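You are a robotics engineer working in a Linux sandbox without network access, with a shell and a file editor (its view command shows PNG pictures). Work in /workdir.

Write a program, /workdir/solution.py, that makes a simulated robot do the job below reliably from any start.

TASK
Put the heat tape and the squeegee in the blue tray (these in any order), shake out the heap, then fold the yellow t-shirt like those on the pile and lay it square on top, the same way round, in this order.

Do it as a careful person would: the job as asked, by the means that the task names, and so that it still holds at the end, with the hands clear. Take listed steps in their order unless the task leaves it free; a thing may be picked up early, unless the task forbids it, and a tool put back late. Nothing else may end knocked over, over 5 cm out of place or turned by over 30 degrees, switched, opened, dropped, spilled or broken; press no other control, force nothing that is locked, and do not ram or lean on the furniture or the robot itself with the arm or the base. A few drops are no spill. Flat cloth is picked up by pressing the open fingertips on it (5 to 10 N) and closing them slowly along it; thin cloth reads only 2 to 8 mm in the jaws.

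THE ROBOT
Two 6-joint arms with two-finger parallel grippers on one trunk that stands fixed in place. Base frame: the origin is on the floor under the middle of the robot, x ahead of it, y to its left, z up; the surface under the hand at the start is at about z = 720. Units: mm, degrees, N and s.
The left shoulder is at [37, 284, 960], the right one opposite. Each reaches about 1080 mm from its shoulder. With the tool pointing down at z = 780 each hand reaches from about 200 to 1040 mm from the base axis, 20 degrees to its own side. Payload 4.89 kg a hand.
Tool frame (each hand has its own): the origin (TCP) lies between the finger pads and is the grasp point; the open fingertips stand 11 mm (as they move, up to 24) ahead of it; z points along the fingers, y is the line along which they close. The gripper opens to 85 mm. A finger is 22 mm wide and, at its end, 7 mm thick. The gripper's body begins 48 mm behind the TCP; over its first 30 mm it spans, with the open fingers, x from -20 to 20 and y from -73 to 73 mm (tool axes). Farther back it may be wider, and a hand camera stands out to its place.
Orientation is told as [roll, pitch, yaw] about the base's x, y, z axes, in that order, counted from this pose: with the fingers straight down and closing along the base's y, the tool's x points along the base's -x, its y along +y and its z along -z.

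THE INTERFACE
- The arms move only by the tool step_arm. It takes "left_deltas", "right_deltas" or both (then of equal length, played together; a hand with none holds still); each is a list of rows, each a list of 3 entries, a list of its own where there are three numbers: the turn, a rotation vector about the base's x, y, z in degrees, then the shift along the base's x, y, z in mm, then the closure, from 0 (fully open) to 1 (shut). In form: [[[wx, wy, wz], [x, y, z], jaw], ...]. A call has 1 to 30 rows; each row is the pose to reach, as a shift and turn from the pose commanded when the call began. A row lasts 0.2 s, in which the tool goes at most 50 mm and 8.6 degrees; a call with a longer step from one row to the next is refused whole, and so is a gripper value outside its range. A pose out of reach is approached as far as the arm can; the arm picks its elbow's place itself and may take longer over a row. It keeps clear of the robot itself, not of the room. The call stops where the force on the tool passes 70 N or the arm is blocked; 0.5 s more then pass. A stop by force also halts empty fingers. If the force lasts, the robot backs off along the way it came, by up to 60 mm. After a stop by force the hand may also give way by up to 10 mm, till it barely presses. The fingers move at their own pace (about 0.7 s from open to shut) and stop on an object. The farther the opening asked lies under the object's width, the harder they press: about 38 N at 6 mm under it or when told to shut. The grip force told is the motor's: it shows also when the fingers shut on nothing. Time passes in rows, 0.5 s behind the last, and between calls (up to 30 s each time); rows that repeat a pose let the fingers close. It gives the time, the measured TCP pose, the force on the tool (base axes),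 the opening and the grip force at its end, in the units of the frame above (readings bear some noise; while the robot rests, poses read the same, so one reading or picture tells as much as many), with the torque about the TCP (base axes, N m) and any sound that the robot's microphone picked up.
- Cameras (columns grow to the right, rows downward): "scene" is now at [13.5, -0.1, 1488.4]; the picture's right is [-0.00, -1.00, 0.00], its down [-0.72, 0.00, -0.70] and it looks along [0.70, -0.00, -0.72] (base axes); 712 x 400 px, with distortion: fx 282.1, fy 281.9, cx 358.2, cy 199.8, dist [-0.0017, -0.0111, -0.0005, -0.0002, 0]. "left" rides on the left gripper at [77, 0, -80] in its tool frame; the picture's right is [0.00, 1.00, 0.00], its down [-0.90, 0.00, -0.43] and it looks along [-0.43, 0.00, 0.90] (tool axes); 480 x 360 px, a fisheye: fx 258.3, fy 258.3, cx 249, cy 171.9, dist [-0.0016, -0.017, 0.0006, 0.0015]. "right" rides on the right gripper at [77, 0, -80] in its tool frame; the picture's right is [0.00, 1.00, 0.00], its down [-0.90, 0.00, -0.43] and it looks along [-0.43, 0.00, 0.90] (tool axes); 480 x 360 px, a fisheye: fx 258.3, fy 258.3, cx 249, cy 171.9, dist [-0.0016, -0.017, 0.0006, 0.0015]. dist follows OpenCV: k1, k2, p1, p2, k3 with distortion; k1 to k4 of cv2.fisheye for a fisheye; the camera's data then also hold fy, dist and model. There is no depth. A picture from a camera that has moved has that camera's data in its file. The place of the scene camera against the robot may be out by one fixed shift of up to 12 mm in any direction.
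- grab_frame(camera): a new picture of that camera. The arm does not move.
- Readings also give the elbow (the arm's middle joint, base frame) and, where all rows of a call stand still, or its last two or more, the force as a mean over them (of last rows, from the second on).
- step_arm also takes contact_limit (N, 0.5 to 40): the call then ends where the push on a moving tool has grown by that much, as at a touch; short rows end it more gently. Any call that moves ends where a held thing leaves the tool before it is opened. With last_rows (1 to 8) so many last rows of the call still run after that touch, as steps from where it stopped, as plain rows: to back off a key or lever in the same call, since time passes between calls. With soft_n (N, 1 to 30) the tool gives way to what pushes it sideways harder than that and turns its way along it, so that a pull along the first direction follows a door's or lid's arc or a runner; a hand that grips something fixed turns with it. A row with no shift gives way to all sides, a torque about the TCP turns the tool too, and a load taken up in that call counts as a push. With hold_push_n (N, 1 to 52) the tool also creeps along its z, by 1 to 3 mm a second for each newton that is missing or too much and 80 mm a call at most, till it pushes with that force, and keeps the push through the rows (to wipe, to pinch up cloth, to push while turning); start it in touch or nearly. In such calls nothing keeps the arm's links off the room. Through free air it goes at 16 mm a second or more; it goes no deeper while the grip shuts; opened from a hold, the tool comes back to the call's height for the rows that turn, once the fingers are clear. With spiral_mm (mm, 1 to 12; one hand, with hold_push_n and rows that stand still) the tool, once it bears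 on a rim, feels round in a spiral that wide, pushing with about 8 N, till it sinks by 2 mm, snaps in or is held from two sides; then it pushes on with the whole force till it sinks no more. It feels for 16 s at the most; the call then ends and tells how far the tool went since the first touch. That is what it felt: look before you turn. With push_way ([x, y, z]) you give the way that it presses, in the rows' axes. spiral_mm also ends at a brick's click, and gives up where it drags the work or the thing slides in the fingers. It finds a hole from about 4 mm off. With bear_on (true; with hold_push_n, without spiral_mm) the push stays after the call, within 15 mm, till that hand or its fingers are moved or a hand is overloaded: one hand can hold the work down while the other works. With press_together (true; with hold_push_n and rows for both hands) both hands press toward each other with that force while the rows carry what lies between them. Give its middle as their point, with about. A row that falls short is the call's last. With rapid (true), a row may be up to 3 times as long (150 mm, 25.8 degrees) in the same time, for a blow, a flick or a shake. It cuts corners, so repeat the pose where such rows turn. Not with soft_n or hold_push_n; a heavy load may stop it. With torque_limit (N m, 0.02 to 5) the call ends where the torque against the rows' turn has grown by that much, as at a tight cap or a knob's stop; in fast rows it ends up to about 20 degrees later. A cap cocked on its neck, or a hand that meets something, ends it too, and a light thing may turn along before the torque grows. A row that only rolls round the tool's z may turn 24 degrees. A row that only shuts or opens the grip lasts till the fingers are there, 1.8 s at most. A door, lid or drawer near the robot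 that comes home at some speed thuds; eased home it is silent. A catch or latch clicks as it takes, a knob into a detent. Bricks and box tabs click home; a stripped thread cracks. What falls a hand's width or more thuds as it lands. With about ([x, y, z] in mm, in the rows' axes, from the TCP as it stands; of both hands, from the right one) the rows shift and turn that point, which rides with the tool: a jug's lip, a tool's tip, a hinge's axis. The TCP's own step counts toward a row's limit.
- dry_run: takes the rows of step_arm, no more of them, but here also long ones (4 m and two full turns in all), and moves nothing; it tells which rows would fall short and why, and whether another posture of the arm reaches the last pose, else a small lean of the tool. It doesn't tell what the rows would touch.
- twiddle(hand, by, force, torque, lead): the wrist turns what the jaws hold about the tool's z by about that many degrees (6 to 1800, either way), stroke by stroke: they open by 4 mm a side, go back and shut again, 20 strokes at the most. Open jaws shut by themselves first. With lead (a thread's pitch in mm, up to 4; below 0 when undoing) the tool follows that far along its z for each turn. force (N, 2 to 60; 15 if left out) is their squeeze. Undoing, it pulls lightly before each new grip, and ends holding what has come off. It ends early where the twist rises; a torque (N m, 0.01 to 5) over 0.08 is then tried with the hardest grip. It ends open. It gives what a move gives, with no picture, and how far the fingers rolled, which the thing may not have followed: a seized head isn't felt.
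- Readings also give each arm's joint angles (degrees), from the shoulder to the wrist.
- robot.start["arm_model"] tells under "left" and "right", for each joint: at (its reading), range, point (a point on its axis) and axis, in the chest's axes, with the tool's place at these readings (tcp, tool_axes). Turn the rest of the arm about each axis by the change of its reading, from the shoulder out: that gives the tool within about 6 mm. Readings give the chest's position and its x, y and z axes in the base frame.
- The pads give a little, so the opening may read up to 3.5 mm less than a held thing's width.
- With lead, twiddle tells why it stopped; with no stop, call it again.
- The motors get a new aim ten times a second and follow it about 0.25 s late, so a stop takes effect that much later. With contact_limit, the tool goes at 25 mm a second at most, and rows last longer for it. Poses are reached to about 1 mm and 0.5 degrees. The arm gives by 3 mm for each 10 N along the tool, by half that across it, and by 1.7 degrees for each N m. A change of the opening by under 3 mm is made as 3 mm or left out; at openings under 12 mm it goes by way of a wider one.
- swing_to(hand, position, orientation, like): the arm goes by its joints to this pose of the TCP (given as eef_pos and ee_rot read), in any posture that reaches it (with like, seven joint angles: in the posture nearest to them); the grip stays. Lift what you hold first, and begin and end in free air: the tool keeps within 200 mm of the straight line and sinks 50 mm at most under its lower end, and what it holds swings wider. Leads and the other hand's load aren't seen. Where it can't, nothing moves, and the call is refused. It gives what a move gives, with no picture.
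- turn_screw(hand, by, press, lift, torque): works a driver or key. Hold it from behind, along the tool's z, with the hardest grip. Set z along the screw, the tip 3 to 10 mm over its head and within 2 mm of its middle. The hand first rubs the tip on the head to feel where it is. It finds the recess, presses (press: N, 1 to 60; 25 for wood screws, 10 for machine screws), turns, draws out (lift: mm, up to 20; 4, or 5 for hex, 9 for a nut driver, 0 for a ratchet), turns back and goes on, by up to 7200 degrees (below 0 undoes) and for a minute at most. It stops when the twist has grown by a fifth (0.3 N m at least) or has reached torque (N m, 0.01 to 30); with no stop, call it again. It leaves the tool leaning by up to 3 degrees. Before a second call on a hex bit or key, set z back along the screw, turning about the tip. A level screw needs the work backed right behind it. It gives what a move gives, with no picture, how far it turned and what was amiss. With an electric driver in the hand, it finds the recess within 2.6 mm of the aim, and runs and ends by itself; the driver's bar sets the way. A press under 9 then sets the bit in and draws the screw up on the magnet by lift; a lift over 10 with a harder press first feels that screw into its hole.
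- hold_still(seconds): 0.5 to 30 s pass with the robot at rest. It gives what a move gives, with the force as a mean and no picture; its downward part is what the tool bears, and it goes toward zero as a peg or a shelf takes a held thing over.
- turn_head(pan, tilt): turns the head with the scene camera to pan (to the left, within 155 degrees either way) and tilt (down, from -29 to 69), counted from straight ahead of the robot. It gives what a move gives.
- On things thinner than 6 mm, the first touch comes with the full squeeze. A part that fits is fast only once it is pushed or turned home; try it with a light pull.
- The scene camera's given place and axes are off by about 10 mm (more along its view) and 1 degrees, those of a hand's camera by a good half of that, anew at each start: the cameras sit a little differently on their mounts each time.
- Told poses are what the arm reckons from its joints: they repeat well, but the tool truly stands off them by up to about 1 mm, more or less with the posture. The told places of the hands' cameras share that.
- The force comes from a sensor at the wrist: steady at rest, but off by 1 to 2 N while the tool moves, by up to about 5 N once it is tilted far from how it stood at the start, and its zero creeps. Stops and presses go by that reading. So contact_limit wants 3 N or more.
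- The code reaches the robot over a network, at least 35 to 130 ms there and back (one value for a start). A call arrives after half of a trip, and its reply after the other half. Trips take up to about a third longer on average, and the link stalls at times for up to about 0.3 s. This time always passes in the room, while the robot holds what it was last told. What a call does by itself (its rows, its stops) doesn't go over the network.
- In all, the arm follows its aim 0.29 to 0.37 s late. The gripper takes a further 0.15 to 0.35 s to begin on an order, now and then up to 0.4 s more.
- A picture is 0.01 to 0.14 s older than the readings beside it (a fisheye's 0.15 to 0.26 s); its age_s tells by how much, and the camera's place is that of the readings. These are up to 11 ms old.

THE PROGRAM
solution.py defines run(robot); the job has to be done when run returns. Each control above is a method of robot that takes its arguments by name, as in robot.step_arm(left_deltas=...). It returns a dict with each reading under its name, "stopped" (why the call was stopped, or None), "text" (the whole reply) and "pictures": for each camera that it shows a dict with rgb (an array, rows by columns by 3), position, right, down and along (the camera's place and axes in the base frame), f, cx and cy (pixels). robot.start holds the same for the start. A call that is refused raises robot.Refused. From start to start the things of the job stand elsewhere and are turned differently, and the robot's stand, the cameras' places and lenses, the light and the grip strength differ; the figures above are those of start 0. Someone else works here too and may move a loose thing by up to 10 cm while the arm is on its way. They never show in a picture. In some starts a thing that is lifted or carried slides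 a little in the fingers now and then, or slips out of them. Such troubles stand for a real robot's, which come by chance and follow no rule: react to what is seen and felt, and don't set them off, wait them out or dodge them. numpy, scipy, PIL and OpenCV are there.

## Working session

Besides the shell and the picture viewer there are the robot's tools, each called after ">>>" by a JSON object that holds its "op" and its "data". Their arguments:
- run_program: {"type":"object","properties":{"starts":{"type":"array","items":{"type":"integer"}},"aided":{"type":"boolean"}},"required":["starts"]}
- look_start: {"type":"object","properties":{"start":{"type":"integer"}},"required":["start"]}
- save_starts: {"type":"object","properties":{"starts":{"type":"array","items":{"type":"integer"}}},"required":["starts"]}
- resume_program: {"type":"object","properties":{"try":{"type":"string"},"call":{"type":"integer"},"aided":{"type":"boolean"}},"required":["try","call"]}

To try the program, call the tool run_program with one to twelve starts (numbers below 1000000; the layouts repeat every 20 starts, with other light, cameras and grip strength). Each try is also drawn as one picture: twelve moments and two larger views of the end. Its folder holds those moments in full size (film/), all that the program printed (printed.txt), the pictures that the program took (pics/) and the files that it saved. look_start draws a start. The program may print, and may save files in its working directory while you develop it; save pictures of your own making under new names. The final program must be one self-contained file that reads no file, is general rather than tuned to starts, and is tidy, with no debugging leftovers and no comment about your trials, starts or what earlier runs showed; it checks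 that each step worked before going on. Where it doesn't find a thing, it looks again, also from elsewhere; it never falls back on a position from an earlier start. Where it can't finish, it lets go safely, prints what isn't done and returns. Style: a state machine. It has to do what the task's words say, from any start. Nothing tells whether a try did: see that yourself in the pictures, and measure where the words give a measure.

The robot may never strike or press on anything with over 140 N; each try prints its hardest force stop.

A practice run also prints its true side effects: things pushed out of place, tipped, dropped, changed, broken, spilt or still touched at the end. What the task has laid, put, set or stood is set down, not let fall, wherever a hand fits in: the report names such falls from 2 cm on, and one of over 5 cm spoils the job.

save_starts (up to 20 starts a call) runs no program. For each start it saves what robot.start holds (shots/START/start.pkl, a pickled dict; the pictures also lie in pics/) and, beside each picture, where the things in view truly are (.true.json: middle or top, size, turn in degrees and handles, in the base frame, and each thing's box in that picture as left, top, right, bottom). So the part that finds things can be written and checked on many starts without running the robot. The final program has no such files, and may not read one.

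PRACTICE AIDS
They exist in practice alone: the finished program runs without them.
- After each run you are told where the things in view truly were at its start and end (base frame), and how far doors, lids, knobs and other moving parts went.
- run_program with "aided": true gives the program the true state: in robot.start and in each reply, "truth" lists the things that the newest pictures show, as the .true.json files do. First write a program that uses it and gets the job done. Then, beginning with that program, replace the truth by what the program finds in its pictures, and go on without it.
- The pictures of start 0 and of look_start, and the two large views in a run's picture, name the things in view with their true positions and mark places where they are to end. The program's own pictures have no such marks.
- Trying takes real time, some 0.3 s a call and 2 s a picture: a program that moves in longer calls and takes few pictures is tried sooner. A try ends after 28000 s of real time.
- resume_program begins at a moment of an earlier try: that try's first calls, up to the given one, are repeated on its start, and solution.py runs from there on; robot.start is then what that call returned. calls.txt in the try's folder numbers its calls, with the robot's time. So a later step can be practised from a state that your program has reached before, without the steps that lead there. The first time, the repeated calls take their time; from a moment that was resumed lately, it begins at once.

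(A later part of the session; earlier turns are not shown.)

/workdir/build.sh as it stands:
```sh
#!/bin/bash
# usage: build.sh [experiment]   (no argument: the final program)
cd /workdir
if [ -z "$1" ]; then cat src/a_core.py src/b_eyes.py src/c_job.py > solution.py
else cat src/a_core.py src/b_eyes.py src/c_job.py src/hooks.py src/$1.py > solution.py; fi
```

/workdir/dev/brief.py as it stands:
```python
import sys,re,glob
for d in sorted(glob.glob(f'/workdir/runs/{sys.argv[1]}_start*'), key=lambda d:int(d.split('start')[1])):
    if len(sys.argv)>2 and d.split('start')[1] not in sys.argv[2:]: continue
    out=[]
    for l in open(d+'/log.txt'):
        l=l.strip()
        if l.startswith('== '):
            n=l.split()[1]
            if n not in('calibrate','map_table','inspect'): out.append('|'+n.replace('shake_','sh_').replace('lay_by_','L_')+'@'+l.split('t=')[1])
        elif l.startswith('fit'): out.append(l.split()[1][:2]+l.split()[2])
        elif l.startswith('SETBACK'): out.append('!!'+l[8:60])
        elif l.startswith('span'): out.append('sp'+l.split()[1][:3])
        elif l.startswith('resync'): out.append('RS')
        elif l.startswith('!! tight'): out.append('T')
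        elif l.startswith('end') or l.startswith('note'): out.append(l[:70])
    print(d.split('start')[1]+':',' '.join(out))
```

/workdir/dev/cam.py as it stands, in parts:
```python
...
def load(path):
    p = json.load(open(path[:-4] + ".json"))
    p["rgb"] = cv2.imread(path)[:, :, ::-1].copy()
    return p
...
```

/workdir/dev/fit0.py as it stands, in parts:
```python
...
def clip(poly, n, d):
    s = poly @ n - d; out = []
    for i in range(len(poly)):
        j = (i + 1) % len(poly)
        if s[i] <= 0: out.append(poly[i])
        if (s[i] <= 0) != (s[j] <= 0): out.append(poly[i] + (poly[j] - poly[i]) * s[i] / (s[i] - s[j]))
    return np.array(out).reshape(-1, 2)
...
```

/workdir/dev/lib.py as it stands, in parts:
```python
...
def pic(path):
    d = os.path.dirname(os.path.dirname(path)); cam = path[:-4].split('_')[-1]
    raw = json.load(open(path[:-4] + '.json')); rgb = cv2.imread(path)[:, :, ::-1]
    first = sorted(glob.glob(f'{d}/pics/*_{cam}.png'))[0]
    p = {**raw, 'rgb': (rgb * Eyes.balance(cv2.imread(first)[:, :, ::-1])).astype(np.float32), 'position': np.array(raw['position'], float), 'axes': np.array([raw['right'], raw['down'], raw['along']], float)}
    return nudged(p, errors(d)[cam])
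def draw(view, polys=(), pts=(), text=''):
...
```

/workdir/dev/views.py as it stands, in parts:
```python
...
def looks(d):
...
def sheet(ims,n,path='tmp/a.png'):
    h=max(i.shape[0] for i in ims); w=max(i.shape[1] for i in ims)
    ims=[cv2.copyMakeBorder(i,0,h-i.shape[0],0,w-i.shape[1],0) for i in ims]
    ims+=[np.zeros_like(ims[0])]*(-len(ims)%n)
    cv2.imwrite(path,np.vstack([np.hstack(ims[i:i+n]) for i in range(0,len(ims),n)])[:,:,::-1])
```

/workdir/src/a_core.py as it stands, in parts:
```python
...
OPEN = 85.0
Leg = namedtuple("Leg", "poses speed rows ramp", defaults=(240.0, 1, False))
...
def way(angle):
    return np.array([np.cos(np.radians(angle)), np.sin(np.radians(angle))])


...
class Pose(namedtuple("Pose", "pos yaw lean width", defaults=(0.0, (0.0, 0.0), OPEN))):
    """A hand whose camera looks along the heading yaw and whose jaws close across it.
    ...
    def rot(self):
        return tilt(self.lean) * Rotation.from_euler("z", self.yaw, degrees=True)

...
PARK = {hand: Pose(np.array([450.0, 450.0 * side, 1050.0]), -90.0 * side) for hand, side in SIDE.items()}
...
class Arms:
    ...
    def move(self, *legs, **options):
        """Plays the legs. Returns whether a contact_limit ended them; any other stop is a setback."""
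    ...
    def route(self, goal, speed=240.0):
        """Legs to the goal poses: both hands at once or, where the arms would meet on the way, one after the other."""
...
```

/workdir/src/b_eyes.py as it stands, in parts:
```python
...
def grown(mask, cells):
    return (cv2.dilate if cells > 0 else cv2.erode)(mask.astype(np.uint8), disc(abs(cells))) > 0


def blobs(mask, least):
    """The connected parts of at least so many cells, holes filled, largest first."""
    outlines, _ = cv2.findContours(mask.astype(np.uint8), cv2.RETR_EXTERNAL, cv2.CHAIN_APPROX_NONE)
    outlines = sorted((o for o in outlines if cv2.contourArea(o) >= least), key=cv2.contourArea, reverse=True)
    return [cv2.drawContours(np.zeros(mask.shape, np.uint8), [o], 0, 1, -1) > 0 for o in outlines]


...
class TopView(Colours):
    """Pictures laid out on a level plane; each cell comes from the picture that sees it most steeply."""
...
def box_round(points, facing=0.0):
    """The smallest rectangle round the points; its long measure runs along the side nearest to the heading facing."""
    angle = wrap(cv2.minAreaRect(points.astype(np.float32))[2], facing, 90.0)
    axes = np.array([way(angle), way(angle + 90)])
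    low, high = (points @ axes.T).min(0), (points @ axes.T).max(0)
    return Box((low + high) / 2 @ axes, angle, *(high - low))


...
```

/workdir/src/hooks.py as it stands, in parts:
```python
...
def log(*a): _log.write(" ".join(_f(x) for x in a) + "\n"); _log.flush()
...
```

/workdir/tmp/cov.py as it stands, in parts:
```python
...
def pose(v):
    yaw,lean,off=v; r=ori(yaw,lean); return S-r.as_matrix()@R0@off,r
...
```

```bash
cd /workdir && cat > dev/seq.py <<'E'
# usage: seq.py run starts(comma) tagregex [ncols]  -> top views of the survey pairs
from lib import *
run, starts, pat = sys.argv[1], sys.argv[2].split(','), sys.argv[3]
ims=[]
for s in starts:
    L=[o for o in looks(f'/workdir/runs/{run}_start{s}') if o[3]]
    i=0
    while i<len(L)-1:
        a,b=L[i],L[i+1]
        if a[0]==b[0]=='right' and a[1]==b[1] and re.fullmatch(pat,a[1]):
            P=[pic(a[3]),pic(b[3])]
            if P[0]['position'][0]>750 and P[1]['position'][0]<700:
                v=TopView(P,724,(670,30),(320,320),2.0)
                if not (a[1]=='inspect' and v.yellow.sum()*4<45000 and len(ims)==0 and 0):
                    ims.append(draw(v,pts=[] if a[2] is None else list(zip(a[2],'HHSSN')),text=f'{s} {a[1]} {a[3][-13:-10]}'))
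                i+=1
        i+=1
sheet(ims,int(sys.argv[4]) if len(sys.argv)>4 else 5,'/workdir/tmp/a.png')
print(len(ims))
E
cd dev && python3 seq.py 012 0,2,3,7,10,12 'fold_side|fold_half' 6 && cp ../tmp/a.png ../tmp/b.png && python3 seq.py 012 0,2,3,7,10,12 'inspect' 6
```

```text
Traceback (most recent call last):
  File "/workdir/dev/seq.py", line 18, in <module>
    sheet(ims,int(sys.argv[4]) if len(sys.argv)>4 else 5,'/workdir/tmp/a.png')
    ~~~~~^^^^^^^^^^^^^^^^^^^^^^^^^^^^^^^^^^^^^^^^^^^^^^^^^^^^^^^^^^^^^^^^^^^^^
  File "/workdir/dev/views.py", line 24, in sheet
    h=max(i.shape[0] for i in ims); w=max(i.shape[1] for i in ims)
ValueError: max() iterable argument is empty
```

View /workdir/tmp/a.png

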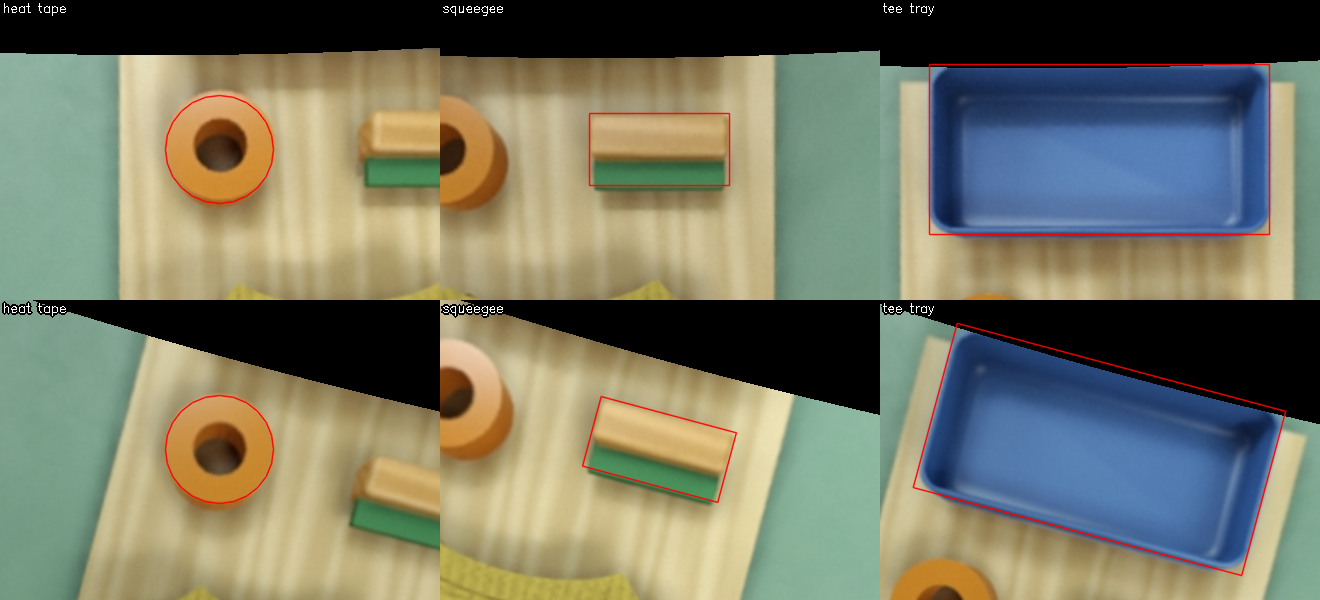

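View /workdir/tmp/b.png

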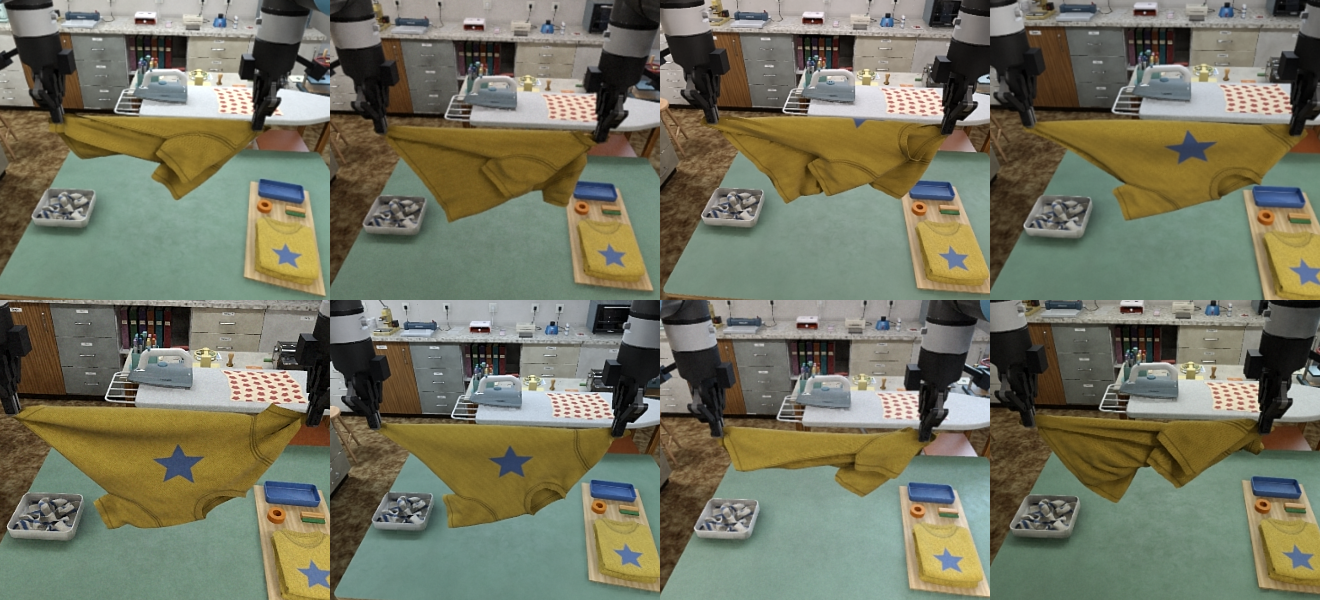

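```bash
cd /workdir/dev && sed -i "s/P\[0\]\['position'\]\[0\]>750 and P\[1\]\['position'\]\[0\]<700/P[0]['position'][0]>P[1]['position'][0]+120 and P[1]['position'][2]>1100/" seq.py && python3 seq.py 012 0,2,3,7,10,12 'fold_side|fold_half' 6 && cp ../tmp/a.png ../tmp/b.png && python3 seq.py 012 0,2,3,7,10,12 'inspect' 6
```

```text
18
18
```

View /workdir/tmp/a.png

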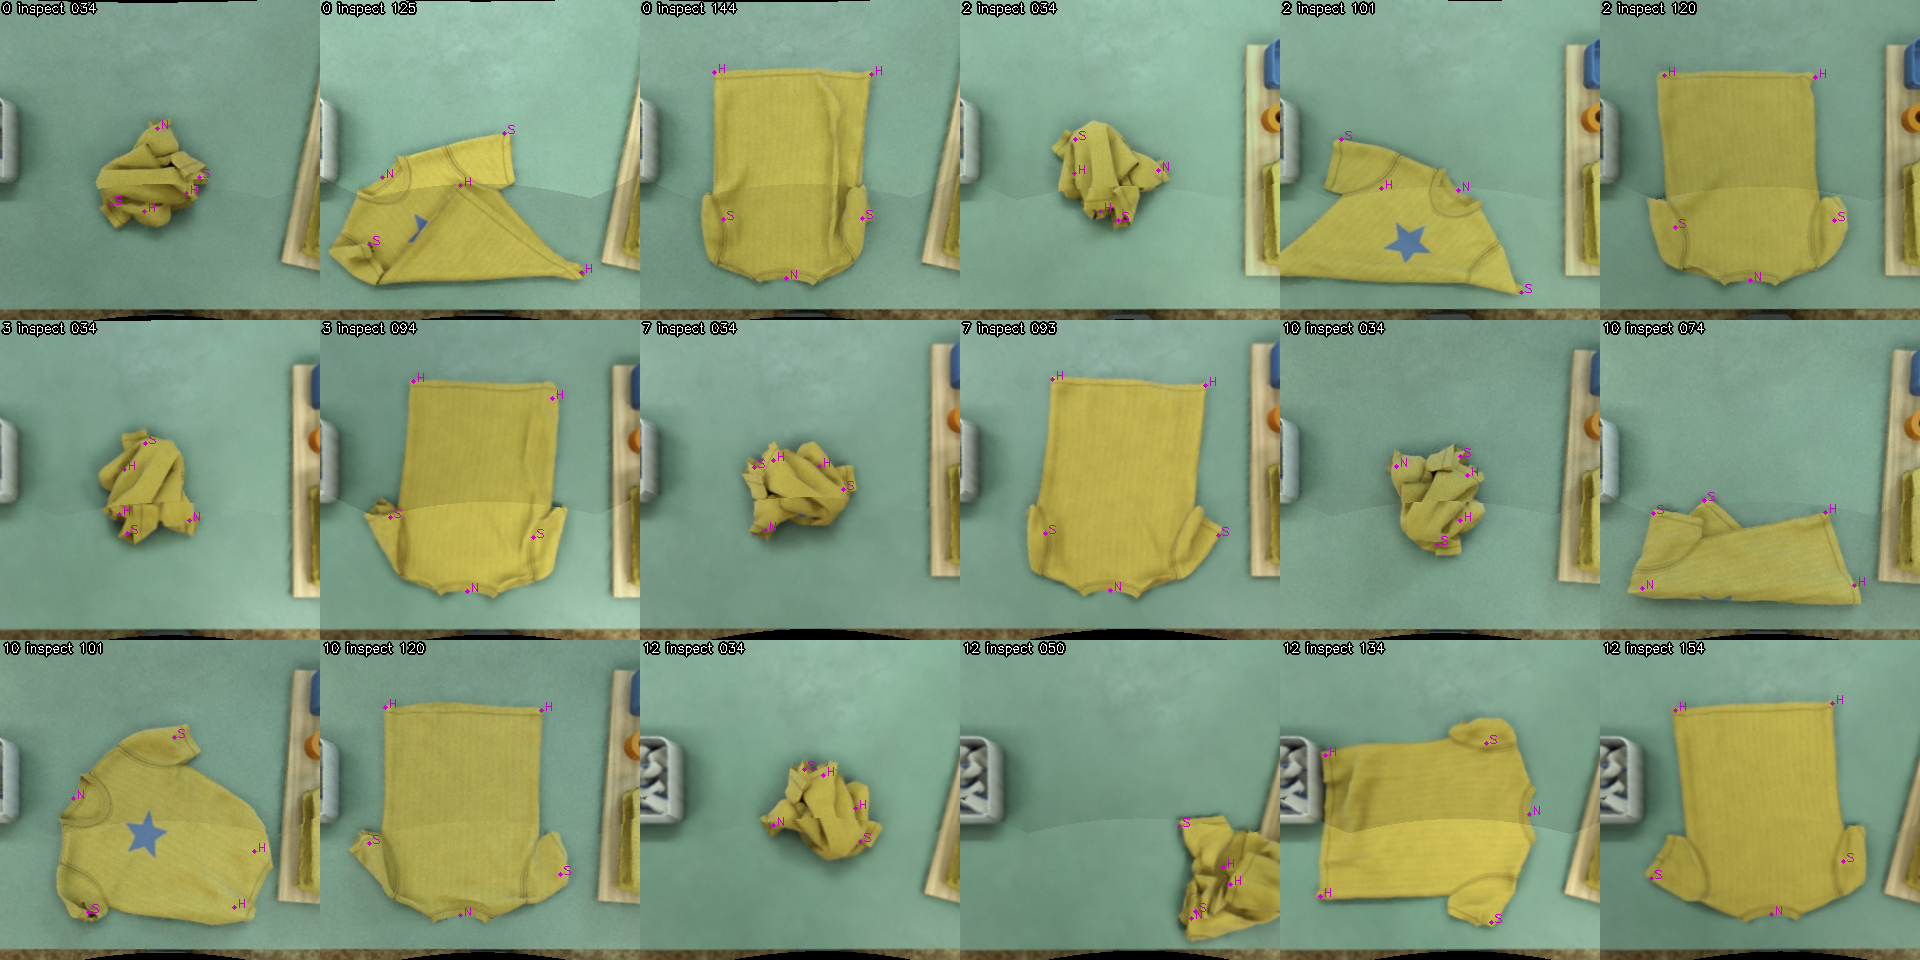

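View /workdir/tmp/b.png

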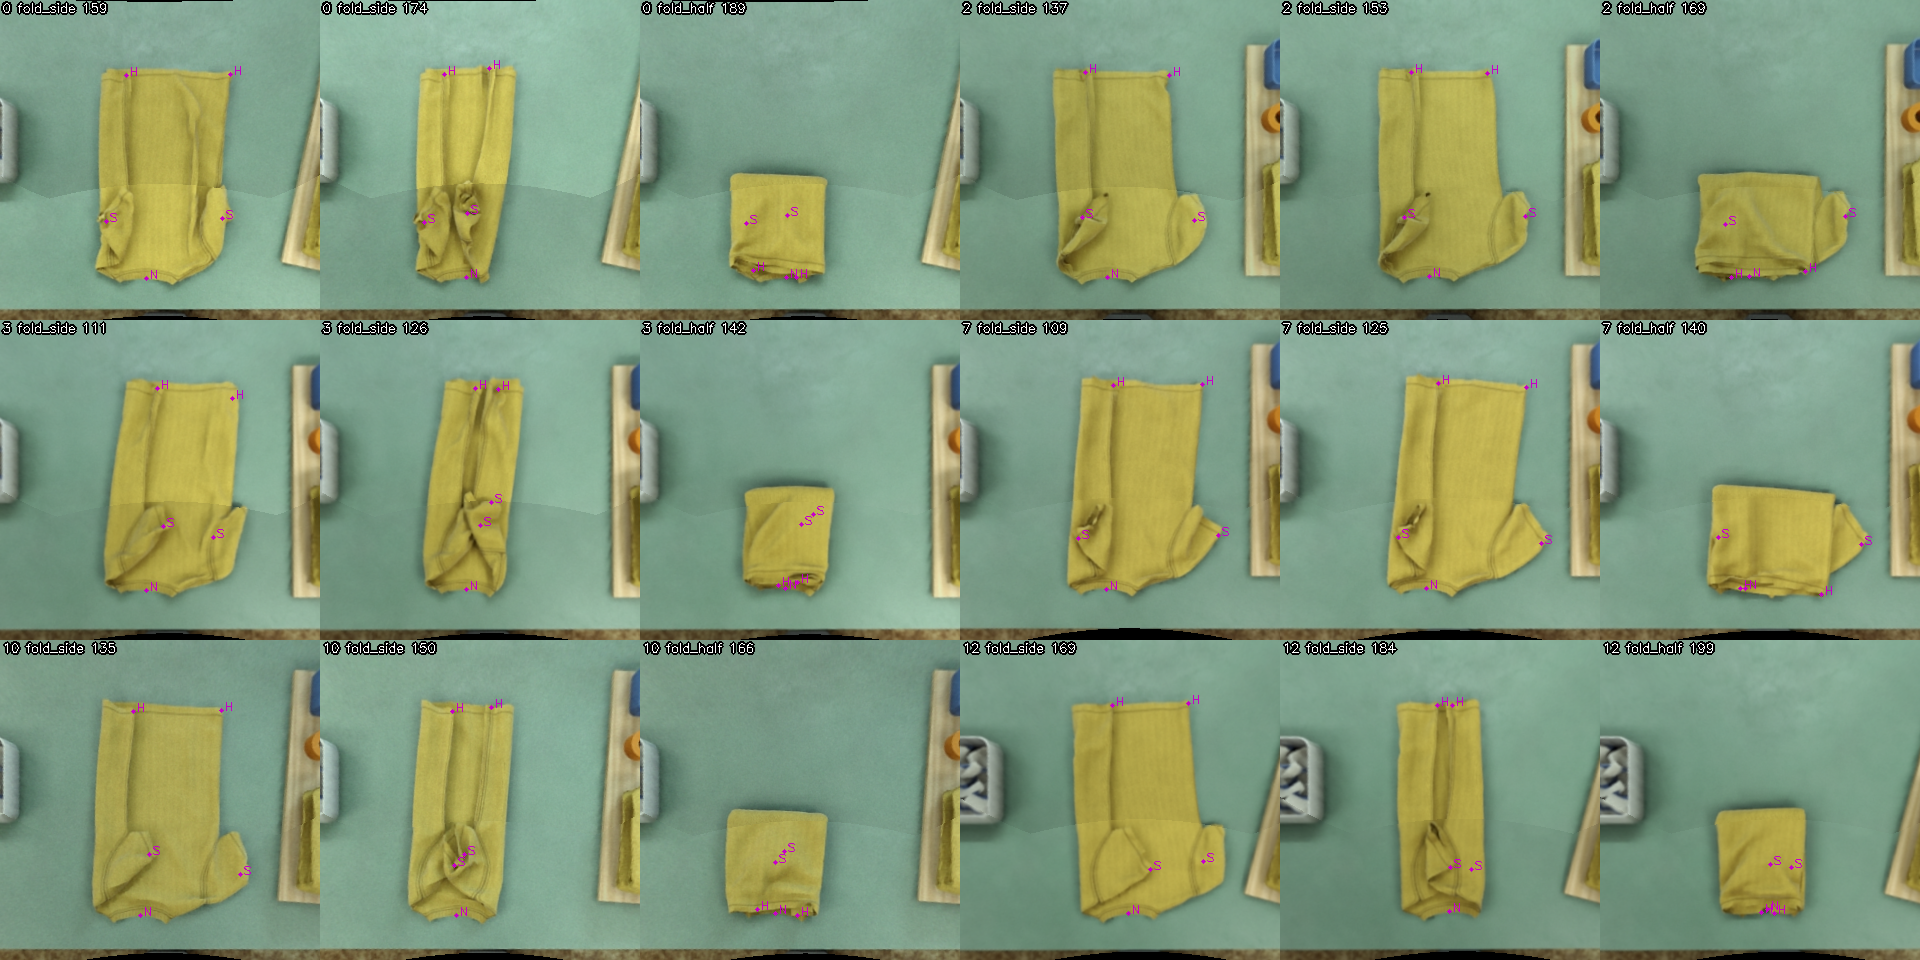

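```bash
cd /workdir/dev && cat > pile.py <<'E'
from lib import *
run, starts = sys.argv[1], sys.argv[2].split(',')
ims=[];ims2=[]
for s in starts:
    L=[o for o in looks(f'/workdir/runs/{run}_start{s}') if o[3] and o[0]=='right' and o[1] in('stack','check_stack')]
    a,b=pic(L[0][3]),pic(L[-1][3])
    v=TopView([a],757,a['position'][:2]+(25,0),(260,220),1.0); box=box_round(v.xy[blobs(grown(grown(v.yellow,-3),3),20000)[0]])
    ax=np.array([way(box.facing),way(box.facing+90)]); R=box.centre+np.array([(1,1),(1,-1),(-1,-1),(-1,1)])*(box.long/2,box.wide/2)@ax
    ims.append(draw(TopView([a],757,box.centre,(160,160),1.0),[R],text=f'{s} {box.long:.0f}x{box.wide:.0f}'))
    v=TopView([b],783,box.centre,(160,160),1.0); b2=box_round(v.xy[blobs(grown(grown(v.yellow,-3),3),20000)[0]])
    ims2.append(draw(v,[R],[] if L[-1][2] is None else list(zip(L[-1][2],'HHSSN')),text=f'{s} {b2.long:.0f}x{b2.wide:.0f} {(b2.centre-box.centre).round()} {b2.facing-box.facing:.0f}'))
sheet(ims+ims2,len(ims),'/workdir/tmp/a.png')
E
python3 pile.py 012 0,3,10,12; cd ..; awk '/== fold_side/{n++} n==2' runs/012_start7/log.txt | grep -v truth | head -22 | cut -c1-260; ls runs/012_start7; python3 - <<'E'
import json,glob
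f=sorted(glob.glob('/workdir/shots/0/pics/*scene.true.json'))[0]
for t in json.load(open(f)) if isinstance(json.load(open(f)),list) else json.load(open(f)).get('things',[]):
    if 'shirt' in t['name']: print(t)
E
```

```text
== fold_side t=165
   grips ((right [839.4, -125.6] 83.1 -6.9) (left [570.1, -164.7] 83.1 -6.9)) ([15.9, -1.9] [23.8, -2.9])
#92 t=171.2 dt=6.6 rows=27 real=9 l[564, -166, 768] F[-0.4, 0.2, -0.6] w40.3 r[830, -126, 768] F[-0.6, 0.2, 0.4] w40.3 
#93 t=172.7 dt=1.5 rows=4 real=12 l[564, -166, 747] F[0.6, 1.4, 2.7] w40.3 r[830, -126, 746] F[-1.1, 0.6, 2.6] w40.3 
#94 t=173.9 dt=1.2 rows=3 real=13 l[564, -166, 746] F[0.0, 1.0, 5.6] w40.8 r[830, -126, 746] F[-1.2, 0.2, 5.3] w40.8 
#95 t=182.5 dt=8.6 rows=7 real=91 l[564, -163, 748] F[-0.1, 0.3, 3.9] w2.3 r[830, -124, 748] F[-0.2, 1.4, 5.0] w6.0 
#96 look left pinched fold_side
#97 look right pinched fold_side
   !! tight: gap 11 reach 26 fold_side (([573.0, -88.0, 833.0] -7.0 [15.0, -12.0]) ([834.0, -88.0, 787.0] -7.0 [23.0, -13.0]))
#98 t=184.2 dt=1.7 rows=16 real=21 l[567, -137, 800] F[-0.6, -0.2, -1.1] w2.3 r[832, -105, 776] F[-0.7, 0.8, -1.0] w3.1 
   resync left [592.9, 75.7, 755.8] [566.9, -136.6, 799.9]
   resync right [844.2, -9.7, 754.7] [831.8, -105.4, 775.5]
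#99 look scene before letgo fold_side
#100 look right before letgo fold_side
#101 t=187.1 dt=2.9 rows=7 real=17 l[556, -132, 898] F[-0.2, 0.5, -1.0] w35.6 r[814, -99, 871] F[0.1, -0.2, -0.9] w35.1 
#102 t=189.9 dt=2.8 rows=10 real=5 l[450, 450, 1050] F[0.0, -0.2, -0.8] w85.3 r[730, 11, 1050] F[-0.5, 0.4, -0.3] w85.3 
#103 look right fold_side
#104 t=191.6 dt=1.7 rows=5 real=3 r[534, 11, 1095] F[0.3, 0.6, 0.0] w85.3 
#105 look right fold_side
== fold_half t=192
   grips ((left [855.1, 7.1] 174.4 -95.6) (right [844.8, -122.5] 174.4 84.4)) ([-1.6, -15.9] [0.0, 0.0])
#106 t=196.4 dt=4.8 rows=18 real=9 l[859, 13, 769] F[0.0, 0.3, 0.5] w45.2 r[848, -123, 767] F[0.2, 0.2, 0.0] w45.2 
calls.txt
film
film.png
log.txt
pics
printed.txt
solution.py
{'name': 'yellow t-shirt', 'centre': [630.0, 46.0, 748.0], 'corners': [[623.0, -65.0, 731.0], [750.0, 8.0, 727.0], [626.0, 146.0, 758.0], [533.0, 117.0, 733.0]], 'top_z': 793.0, 'own_corners': [[565.0, 59.0, 722.0], [601.0, -25.0, 722.0], [634.0, -50.0, 721.0], [579.0, 125.0, 721.0]], 'lies_open': 0.2, 'neck': [731.0, 33.0, 722.0], 'box': [311, 191, 373, 240]}
{'name': 'folded yellow t-shirt', 'centre': [570.0, -355.0, 760.0], 'size': [189.0, 229.0, 21.0], 'yaw': -101.0, 'tilt': 0, 'foot_top_z': [750.0, 771.0], 'box': [434, 201, 493, 258]}
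{'name': 'folded yellow t-shirt', 'centre': [568.0, -356.0, 739.0], 'size': [189.0, 229.0, 21.0], 'yaw': -103.0, 'tilt': 0, 'foot_top_z': [727.0, 751.0], 'box': [432, 207, 488, 264]}
{'name': 'shirt board', 'centre': [666.0, -373.0, 724.0], 'size': [230.0, 460.0, 9.0], 'yaw': -102.0, 'tilt': 0, 'foot_top_z': [720.0, 729.0], 'box': [421, 166, 499, 273]}
```

View /workdir/tmp/a.png

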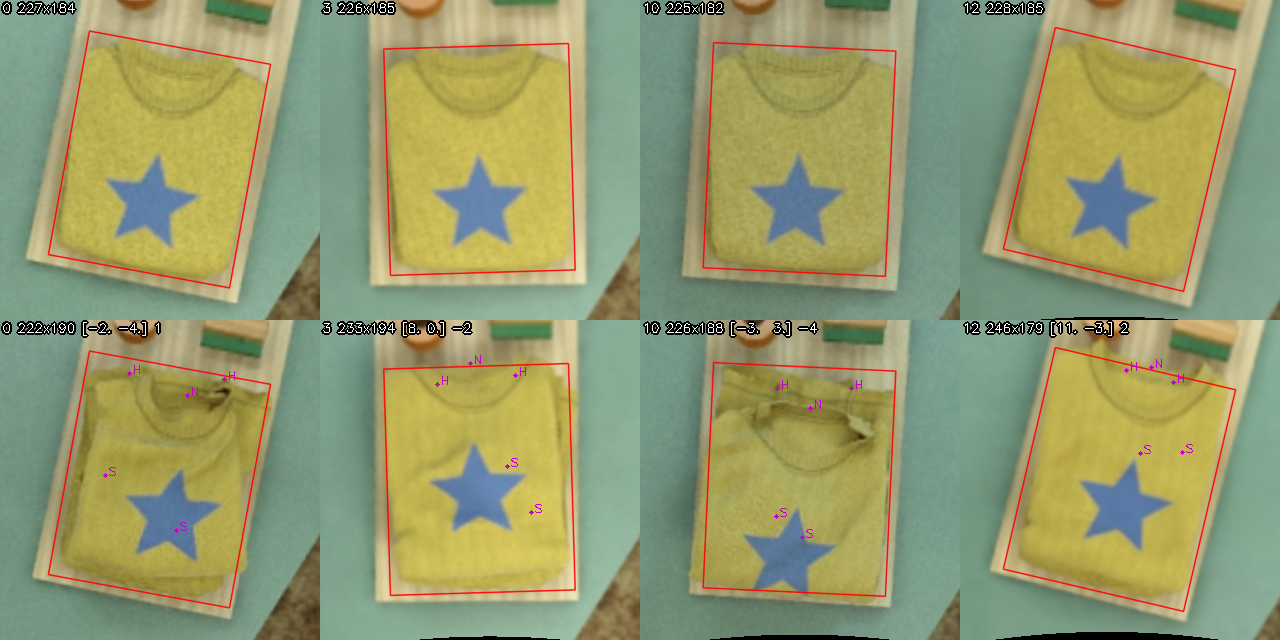

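```bash
cd /workdir && sed -n 98,99p runs/012_start7/calls.txt | cut -c1-600; for s in 0 3; do grep -B2 -A0 resync runs/012_start$s/log.txt | cut -c1-150 | head -24; done; grep -A12 'Y\b' runs/012_start1/log.txt | head -0; tail -32 runs/012_start1/log.txt | grep -v truth| head -14 | cut -c1-220
```

```text
98 184.2 s step_arm
99 184.3 s grab_frame
#50 t=88.0 dt=3.2 rows=12 real=53 l[520, 250, 1194] F[0.2, -0.2, -1.4] w6.5 r[520, -136, 1194] F[0.0, 0.9, -0.6] w2.4 
#51 t=90.9 dt=2.9 rows=15 real=49 l[520, 298, 1194] F[0.6, -2.6, -0.6] w6.5 r[520, -184, 1194] F[0.5, 2.3, -0.4] w2.4 stopped in row 12 (left hand): t
   resync left [520.0, 324.5, 1194.0] [520.3, 297.8, 1193.8]
   resync right [520.0, -210.5, 1194.0] [519.7, -183.9, 1194.0]
--
   truth [[511, -12, 938], [521, -193, 1183], [534, 53, 966], [505, 281, 1045]] [531, 265, 1113] open 0.13 top 1187.0
#55 t=100.2 dt=6.0 rows=25 real=105 l[441, 320, 764] F[0.7, -2.7, -1.2] w6.1 r[427, -156, 758] F[0.5, 2.1, -0.2] w2.4 
   resync left [427.3, 319.7, 757.6] [441.1, 319.7, 764.0]
#56 t=102.3 dt=2.1 rows=7 real=30 l[438, 320, 769] F[0.8, -0.7, -0.6] w35.4 r[416, -156, 777] F[0.6, 1.1, -1.0] w35.7 
   resync left [415.4, 319.5, 855.9] [438.0, 319.5, 769.2]
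   resync right [401.4, -156.0, 849.5] [416.3, -155.9, 777.1]
== inspect t=102
#57 t=104.0 dt=1.7 rows=8 real=15 l[438, 321, 772] F[0.6, -1.4, -0.4] w85.3 r[469, -125, 824] F[-0.1, 0.1, -1.2] w85.3 
   resync left [450.0, 450.0, 1050.0] [438.3, 321.2, 772.5]
   resync right [730.0, 27.0, 1050.0] [468.7, -125.4, 823.6]
--
#70 t=144.7 dt=3.1 rows=12 real=38 l[519, 259, 1194] F[0.7, -0.4, -0.8] w5.1 r[520, -144, 1193] F[0.0, 0.8, -1.1] w3.1 
#71 t=147.9 dt=3.2 rows=14 real=33 l[519, 307, 1194] F[0.0, -2.4, -0.4] w5.1 r[520, -193, 1193] F[0.1, 3.0, -0.7] w3.1 stopped in row 13 (right hand):
   resync left [520.0, 324.5, 1194.0] [519.3, 307.3, 1193.9]
   resync right [520.0, -210.5, 1194.0] [519.6, -193.3, 1192.9]
--
   truth [[519, 200, 875], [527, -93, 865], [520, -207, 1176], [519, 307, 1177]] [500, 54, 1100] open 0.12 top 1189.0
#75 t=157.1 dt=6.0 rows=25 real=88 l[447, 339, 767] F[0.7, -2.7, -0.7] w5.1 r[428, -156, 758] F[0.5, 2.4, -0.9] w3.1 
   resync left [427.3, 338.6, 757.6] [447.4, 339.0, 766.7]
#50 t=85.2 dt=3.1 rows=12 real=53 l[520, 254, 1194] F[-0.5, -0.3, -0.6] w3.5 r[520, -160, 1194] F[0.0, 0.5, -0.3] w2.4 
#51 t=88.5 dt=3.3 rows=13 real=44 l[519, 306, 1194] F[0.0, -3.2, -0.3] w3.5 r[520, -212, 1194] F[-0.4, 3.5, 0.0] w2.9 stopped in row 13 (right hand): 
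   resync left [520.0, 314.6, 1194.0] [519.3, 306.3, 1193.9]
   resync right [520.0, -220.4, 1194.0] [519.9, -212.3, 1193.9]
--
   truth [[502, 17, 993], [520, -220, 1185], [530, -38, 906], [511, 330, 1159]] [517, 202, 1000] open 0.16 top 1189.0
#55 t=97.9 dt=6.2 rows=26 real=101 l[451, 347, 764] F[-1.1, -2.3, 0.6] w3.5 r[437, -166, 758] F[0.6, 3.2, 0.1] w2.4 
   resync left [437.3, 346.8, 757.6] [451.4, 346.8, 764.0]
#56 t=100.0 dt=2.1 rows=7 real=34 l[449, 347, 769] F[-1.3, -0.2, 0.4] w35.6 r[426, -166, 777] F[1.4, 0.6, -0.4] w35.6 
   resync left [425.6, 346.9, 855.9] [448.7, 347.1, 769.0]
   resync right [411.4, -165.8, 849.5] [426.3, -166.1, 777.2]
== inspect t=100
#57 t=101.8 dt=1.8 rows=8 real=17 l[449, 347, 769] F[-1.1, -0.1, 0.7] w85.1 r[478, -135, 823] F[0.7, 0.2, -0.8] w85.1 
   resync left [450.0, 450.0, 1050.0] [448.8, 347.0, 769.0]
   resync right [730.0, 17.1, 1050.0] [477.5, -135.3, 823.2]
    state = state()
  File "solution.py", line 914, in new
    out = old(self, *a, **k)
  File "solution.py", line 914, in new
    out = old(self, *a, **k)
  File "solution.py", line 808, in lay_by_shoulders
    self.lay(np.array([640, self.right + 40 + held]), span, drop, -90, -90, surplus=40, lean=25)
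    ~~~~~~~~^^^^^^^^^^^^^^^^^^^^^^^^^^^^^^^^^^^^^^^^^^^^^^^^^^^^^^^^^^^^^^^^^^^^^^^^^^^^^^^^^^^^
  File "solution.py", line 914, in new
    out = old(self, *a, **k)
  File "solution.py", line 664, in lay
    self.arms.move(Leg(frames[0]), SETTLE, *(Leg(frame, 180) for frame in frames[1:]))
    ~~~~~~~~~~~~~~^^^^^^^^^^^^^^^^^^^^^^^^^^^^^^^^^^^^^^^^^^^^^^^^^^^^^^^^^^^^^^^^^^^^
  File "solution.py", line 191, in move
```

```bash
cd /workdir && cat > src/x2.py <<'E'
class Enough(Exception): pass
def dry(job, frames):
    a = job.arms
    d = {h + "_deltas": [[(f[h].rot * a.pose[h].rot.inv()).as_rotvec(degrees=True).tolist(), (f[h].pos - a.pose[h].pos).tolist(), float(np.clip(1 - f[h].width / OPEN, 0, 1))] for f in frames] for h in frames[0]}
    t = time.time()
    try: r = job.arms.robot.dry_run(**d)
    except Exception as e: r = {"text": repr(e)}
    log("dry", "%.2f" % (time.time() - t), {k: v for k, v in r.items() if k != "pictures"})
def setup(job, sid, spy):
    a = job.arms
    a.move(Leg(PARK))
    P = lambda p, yaw, lean, w=0.: Pose(np.array(p, float), yaw, lean, w)
    dry(job, [{"left": P((500, 320, 900), -90, (35, 0))}, {"left": P((427, 320, 758), -90, (35, 0))}, {"left": P((380, 320, 758), -90, (35, 0))}])
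    dry(job, [{"left": P((564, -163, 900), -7, (16, -2)), "right": P((830, -300, 900), -7, (24, -3))}, {"left": P((564, -163, 748), -7, (16, -2)), "right": P((830, -124, 748), -7, (24, -3))},
              {"left": P((573, -88, 833), -7, (15, -12)), "right": P((834, -88, 787), -7, (23, -13))}])
    dry(job, [{"left": P((564, 0, 900), -90, (0, 0)), "right": P((564, -10, 900), 90, (0, 0))}])
    dry(job, [{"left": P((1200, 0, 900), -90, (0, 0))}])
    a.move(Leg({"left": P((500, 320, 900), -90, (35, 0))}), Leg({"left": P((380, 320, 800), -90, (35, 0))}))
    log(a.reading["text"])
    a.move(Leg(PARK))
    a.move(*a.route({"left": P((564, -163, 848), -7, (16, -2)), "right": P((830, -124, 848), -7, (24, -3))}))
    log(a.reading["text"])
    a.move(Leg({"left": P((573, -88, 983), -7, (15, -12)), "right": P((834, -88, 887), -7, (23, -13))}))
    log(a.reading["text"])
    raise Enough
E
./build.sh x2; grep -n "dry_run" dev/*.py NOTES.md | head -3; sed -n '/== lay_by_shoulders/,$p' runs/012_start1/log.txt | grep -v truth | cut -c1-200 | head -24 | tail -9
```

```text
Traceback (most recent call last):
  File "solution.py", line 949, in run
    job.work()
    ~~~~~~~~^^
  File "solution.py", line 542, in work
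    state = state()
  File "solution.py", line 914, in new
    out = old(self, *a, **k)
  File "solution.py", line 914, in new
```

>>> {"op": "run_program", "data": {"starts": [0], "aided": true}}

```text
start 0: the program ran to its end; ended at 16 s after 9 calls; force stops 0; side effects: none; picture: runs/013_start0/film.png
truly, at the start (base frame, mm): heat tape middle [756.0, -330.0, 739.0], turned -102.0 degrees; tee tray top [842.0, -410.0, 733.0], turned -102.0 degrees; squeegee middle [734.0, -438.0, 740.0], turned -102.0 degrees; yellow t-shirt middle [630.0, 46.0, 748.0], its own corners (two of the hem, then the upper outer ends) [[565.0, 59.0, 722.0], [601.0, -25.0, 722.0], [634.0, -50.0, 721.0], [579.0, 125.0, 721.0]], the middle of its top edge [731.0, 33.0, 722.0], 20% lying open; folded yellow t-shirt middle [570.0, -355.0, 760.0], turned -101.0 degrees; folded yellow t-shirt middle [568.0, -356.0, 739.0], turned -103.0 degrees; shirt board middle [666.0, -373.0, 724.0], turned -102.0 degrees; napkin middle [701.0, 403.0, 738.0], its own corners [[625.0, 484.0, 725.0], [630.0, 325.0, 724.0], [775.0, 314.0, 734.0], [774.0, 483.0, 725.0]], 36% lying open; white bin middle [702.0, 405.0, 740.0], turned -90.0 degrees; blue tray middle [842.0, -410.0, 744.0], turned -102.0 degrees
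truly, at the end (base frame, mm): heat tape middle [756.0, -330.0, 739.0], turned -102.0 degrees; tee tray top [842.0, -410.0, 733.0], turned -102.0 degrees; squeegee middle [734.0, -438.0, 740.0], turned -102.0 degrees; yellow t-shirt middle [630.0, 46.0, 748.0], its own corners (two of the hem, then the upper outer ends) [[565.0, 59.0, 722.0], [601.0, -25.0, 722.0], [634.0, -50.0, 721.0], [579.0, 125.0, 721.0]], the middle of its top edge [731.0, 33.0, 722.0], 20% lying open; folded yellow t-shirt middle [570.0, -355.0, 760.0], turned -101.0 degrees; folded yellow t-shirt middle [568.0, -356.0, 739.0], turned -103.0 degrees; shirt board middle [666.0, -373.0, 724.0], turned -102.0 degrees; blue tray middle [842.0, -410.0, 744.0], turned -102.0 degrees
<run_path>.Enough
```

```bash
cd /workdir && grep -v -E '^(left|right)_|^chest|^head|^time_s' runs/013_start0/log.txt | cut -c1-900;  grep -v truth runs/012_start1/log.txt | grep -B9 Traceback | cut -c1-230
```

```text
#1 t=3.7 dt=3.7 rows=11 real=5 l[450, 450, 1050] F[0.0, -0.1, 0.2] w85.3 r[450, -450, 1050] F[0.4, 0.8, -0.6] w85.3 
dry 0.30 {'stopped': None, 'text': "left hand would fall short: row 2, 3 (row 2: the arm would meet the robot's body; short by 33.0 mm and 0.0 degrees; another posture of the arm reaches the last pose)", 'left hand would fall short': "row 2, 3 (row 2: the arm would meet the robot's body; short by 33.0 mm and 0.0 degrees; another posture of the arm reaches the last pose)", 'truth': [{'name': 'heat tape', 'centre': [756.0, -330.0, 739.0], 'size': [54.0, 54.0, 20.0], 'yaw': -102.0, 'tilt': 0, 'foot_top_z': [729.0, 749.0]}, {'name': 'tee tray', 'top': [842.0, -410.0, 733.0], 'size': [164.0, 79.0], 'yaw': -102.0}, {'name': 'squeegee', 'centre': [734.0, -438.0, 740.0], 'size': [70.0, 36.0, 22.0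], 'yaw': -102.0, 'tilt': 0, 'foot_top_z': [729.0, 751.0]}, {'name': 'yellow t-shirt', 'centre': [630.0, 46.0, 748.0], 'corners': [[623.0, -65.0, 731.0], [750.0, 8.0, 727.0], [626.0, 146.0, 758.0], [533.
dry 0.54 {'stopped': None, 'text': 'left hand would fall short: row 3 (row 3: the arm would meet the other arm; short by 39.0 mm and 3.0 degrees; another posture of the arm reaches the last pose)', 'left hand would fall short': 'row 3 (row 3: the arm would meet the other arm; short by 39.0 mm and 3.0 degrees; another posture of the arm reaches the last pose)', 'truth': [{'name': 'heat tape', 'centre': [756.0, -330.0, 739.0], 'size': [54.0, 54.0, 20.0], 'yaw': -102.0, 'tilt': 0, 'foot_top_z': [729.0, 749.0]}, {'name': 'tee tray', 'top': [842.0, -410.0, 733.0], 'size': [164.0, 79.0], 'yaw': -102.0}, {'name': 'squeegee', 'centre': [734.0, -438.0, 740.0], 'size': [70.0, 36.0, 22.0], 'yaw': -102.0, 'tilt': 0, 'foot_top_z': [729.0, 751.0]}, {'name': 'yellow t-shirt', 'centre': [630.0, 46.0, 748.0], 'corners': [[623.0, -65.0, 731.0], [750.0, 8.0, 727.0], [626.0, 146.0, 758.0], [533.0, 117.0, 73
dry 0.51 {'stopped': None, 'text': 'left hand would fall short: row 1 (row 1: the arm would meet the other arm; short by 43.0 mm and 0.0 degrees; another posture of the arm reaches the last pose)\nright hand would fall short: row 1 (row 1: the arm would meet the other arm; short by 36.0 mm and 0.0 degrees; another posture of the arm reaches the last pose)', 'left hand would fall short': 'row 1 (row 1: the arm would meet the other arm; short by 43.0 mm and 0.0 degrees; another posture of the arm reaches the last pose)', 'right hand would fall short': 'row 1 (row 1: the arm would meet the other arm; short by 36.0 mm and 0.0 degrees; another posture of the arm reaches the last pose)', 'truth':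 [{'name': 'heat tape', 'centre': [756.0, -330.0, 739.0], 'size': [54.0, 54.0, 20.0], 'yaw': -102.0, 'tilt': 0, 'foot_top_z': [729.0, 749.0]}, {'name': 'tee tray', 'top': [842.0, -410.0, 733.0], 'size'
dry 0.43 {'stopped': None, 'text': 'left hand would fall short: row 1 (row 1: joint 3 at its end (1 is at the shoulder); short by 334.0 mm and 0.0 degrees; no clear posture reaches the last pose from here)', 'left hand would fall short': 'row 1 (row 1: joint 3 at its end (1 is at the shoulder); short by 334.0 mm and 0.0 degrees; no clear posture reaches the last pose from here)', 'truth': [{'name': 'heat tape', 'centre': [756.0, -330.0, 739.0], 'size': [54.0, 54.0, 20.0], 'yaw': -102.0, 'tilt': 0, 'foot_top_z': [729.0, 749.0]}, {'name': 'tee tray', 'top': [842.0, -410.0, 733.0], 'size': [164.0, 79.0], 'yaw': -102.0}, {'name': 'squeegee', 'centre': [734.0, -438.0, 740.0], 'size': [70.0, 36.0, 22.0], 'yaw': -102.0, 'tilt': 0, 'foot_top_z': [729.0, 751.0]}, {'name': 'yellow t-shirt', 'centre': [630.0, 46.0, 748.0], 'corners': [[623.0, -65.0, 731.0], [750.0, 8.0, 727.0], [626.0, 146.0, 758.0
#6 t=6.2 dt=2.5 rows=9 real=3 l[446, 320, 855] F[-0.1, -1.8, -1.0] w0.0 
   resync left [380.0, 320.0, 800.0] [445.6, 320.2, 854.6]
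left hand out of reach, approached as far as the arm can: row 7 (row 7: the arm would meet the robot's body; short by 7.0 mm and 0.0 degrees)
left joints allow a turn about the tool's z of: [70.0, -270.0]
#7 t=8.0 dt=1.8 rows=5 real=3 l[450, 449, 1050] F[0.2, -0.7, -0.7] w85.3 r[450, -450, 1050] F[-0.2, 0.4, -0.1] w85.3 
#8 t=14.5 dt=6.5 rows=28 real=11 l[563, -164, 849] F[0.4, -0.4, -0.2] w0.0 r[830, -124, 847] F[-0.2, -0.8, -1.0] w0.0 
left joints allow a turn about the tool's z of: [140.0, -140.0]
right joints allow a turn about the tool's z of: [150.0, -190.0]
   !! tight: gap 1 reach 132  (([573.0, -88.0, 983.0] -7.0 [15.0, -12.0]) ([834.0, -88.0, 887.0] -7.0 [23.0, -13.0]))
#9 t=15.7 dt=1.2 rows=4 real=3 l[567, -140, 889] F[-0.1, -1.4, -0.8] w0.0 r[832, -106, 867] F[0.3, 0.9, -1.0] w0.0 
   resync left [573.0, -88.0, 983.0] [567.1, -139.8, 888.9]
   resync right [834.0, -88.0, 887.0] [831.9, -105.8, 867.4]
left hand out of reach, approached as far as the arm can: row 2 (row 2: the arm would meet the other arm; short by 30.0 mm and 2.0 degrees)
left joints allow a turn about the tool's z of: [130.0, -140.0]
right joints allow a turn about the tool's z of: [150.0, -190.0]
Traceback (most recent call last):
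  File "solution.py", line 948, in run
    setup(job, sid, spy)
    ~~~~~^^^^^^^^^^^^^^^
  File "solution.py", line 977, in setup
    raise Enough
<run_path>.Enough

end 15.7
#106 t=237.5 dt=2.1 rows=7 real=28 l[694, 110, 746] F[1.5, -1.6, 7.5] w2.4 r[503, -80, 746] F[1.2, -2.2, 7.8] w2.4 
#107 look left pinched lay_by_shoulders
#108 look right pinched lay_by_shoulders
#109 t=240.9 dt=3.4 rows=12 real=29 l[619, 191, 1185] F[0.3, -0.1, -0.6] w2.4 r[620, -80, 1185] F[-0.3, 0.3, 0.2] w2.4 
#110 t=243.3 dt=2.4 rows=8 real=20 l[620, 190, 1186] F[0.1, 0.2, -0.9] w2.4 r[620, -79, 1185] F[-0.4, -0.2, 0.0] w2.4 
#111 look scene lay_by_shoulders
#112 t=246.9 dt=3.6 rows=30 real=25 l[771, 302, 1141] F[0.1, 0.1, 0.1] w2.4 r[505, 300, 1138] F[0.3, -0.5, 1.7] w2.4 
   resync left [775.1, -21.1, 812.5] [771.0, 302.0, 1140.9]
   resync right [504.9, -27.4, 810.6] [504.7, 299.9, 1138.0]
Traceback (most recent call last):
```

```bash
cd /workdir
cd dev && cat > hang.py <<'E'
from lib import *
run, starts, pat = sys.argv[1], sys.argv[2].split(','), sys.argv[3]
ims=[]
for s in starts:
    for o in looks(f'/workdir/runs/{run}_start{s}'):
        if o[3] and o[0]=='scene' and re.fullmatch(pat,o[1]):
            im=cv2.imread(o[3])[50:290,195:515,::-1].copy(); t=f'{s} {o[1][-12:]} {o[3][-13:-10]}'
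            cv2.putText(im,t,(2,12),0,0.42,(0,0,0),3); cv2.putText(im,t,(2,12),0,0.42,(255,255,255),1); ims.append(im)
sheet(ims,int(sys.argv[4]) if len(sys.argv)>4 else 6,'/workdir/tmp/a.png'); print(len(ims))
E
python3 hang.py 012 0,1,2,3,5,6,7,8,9,10,12,13 'hang shake.*' 6
```

```text
26
```

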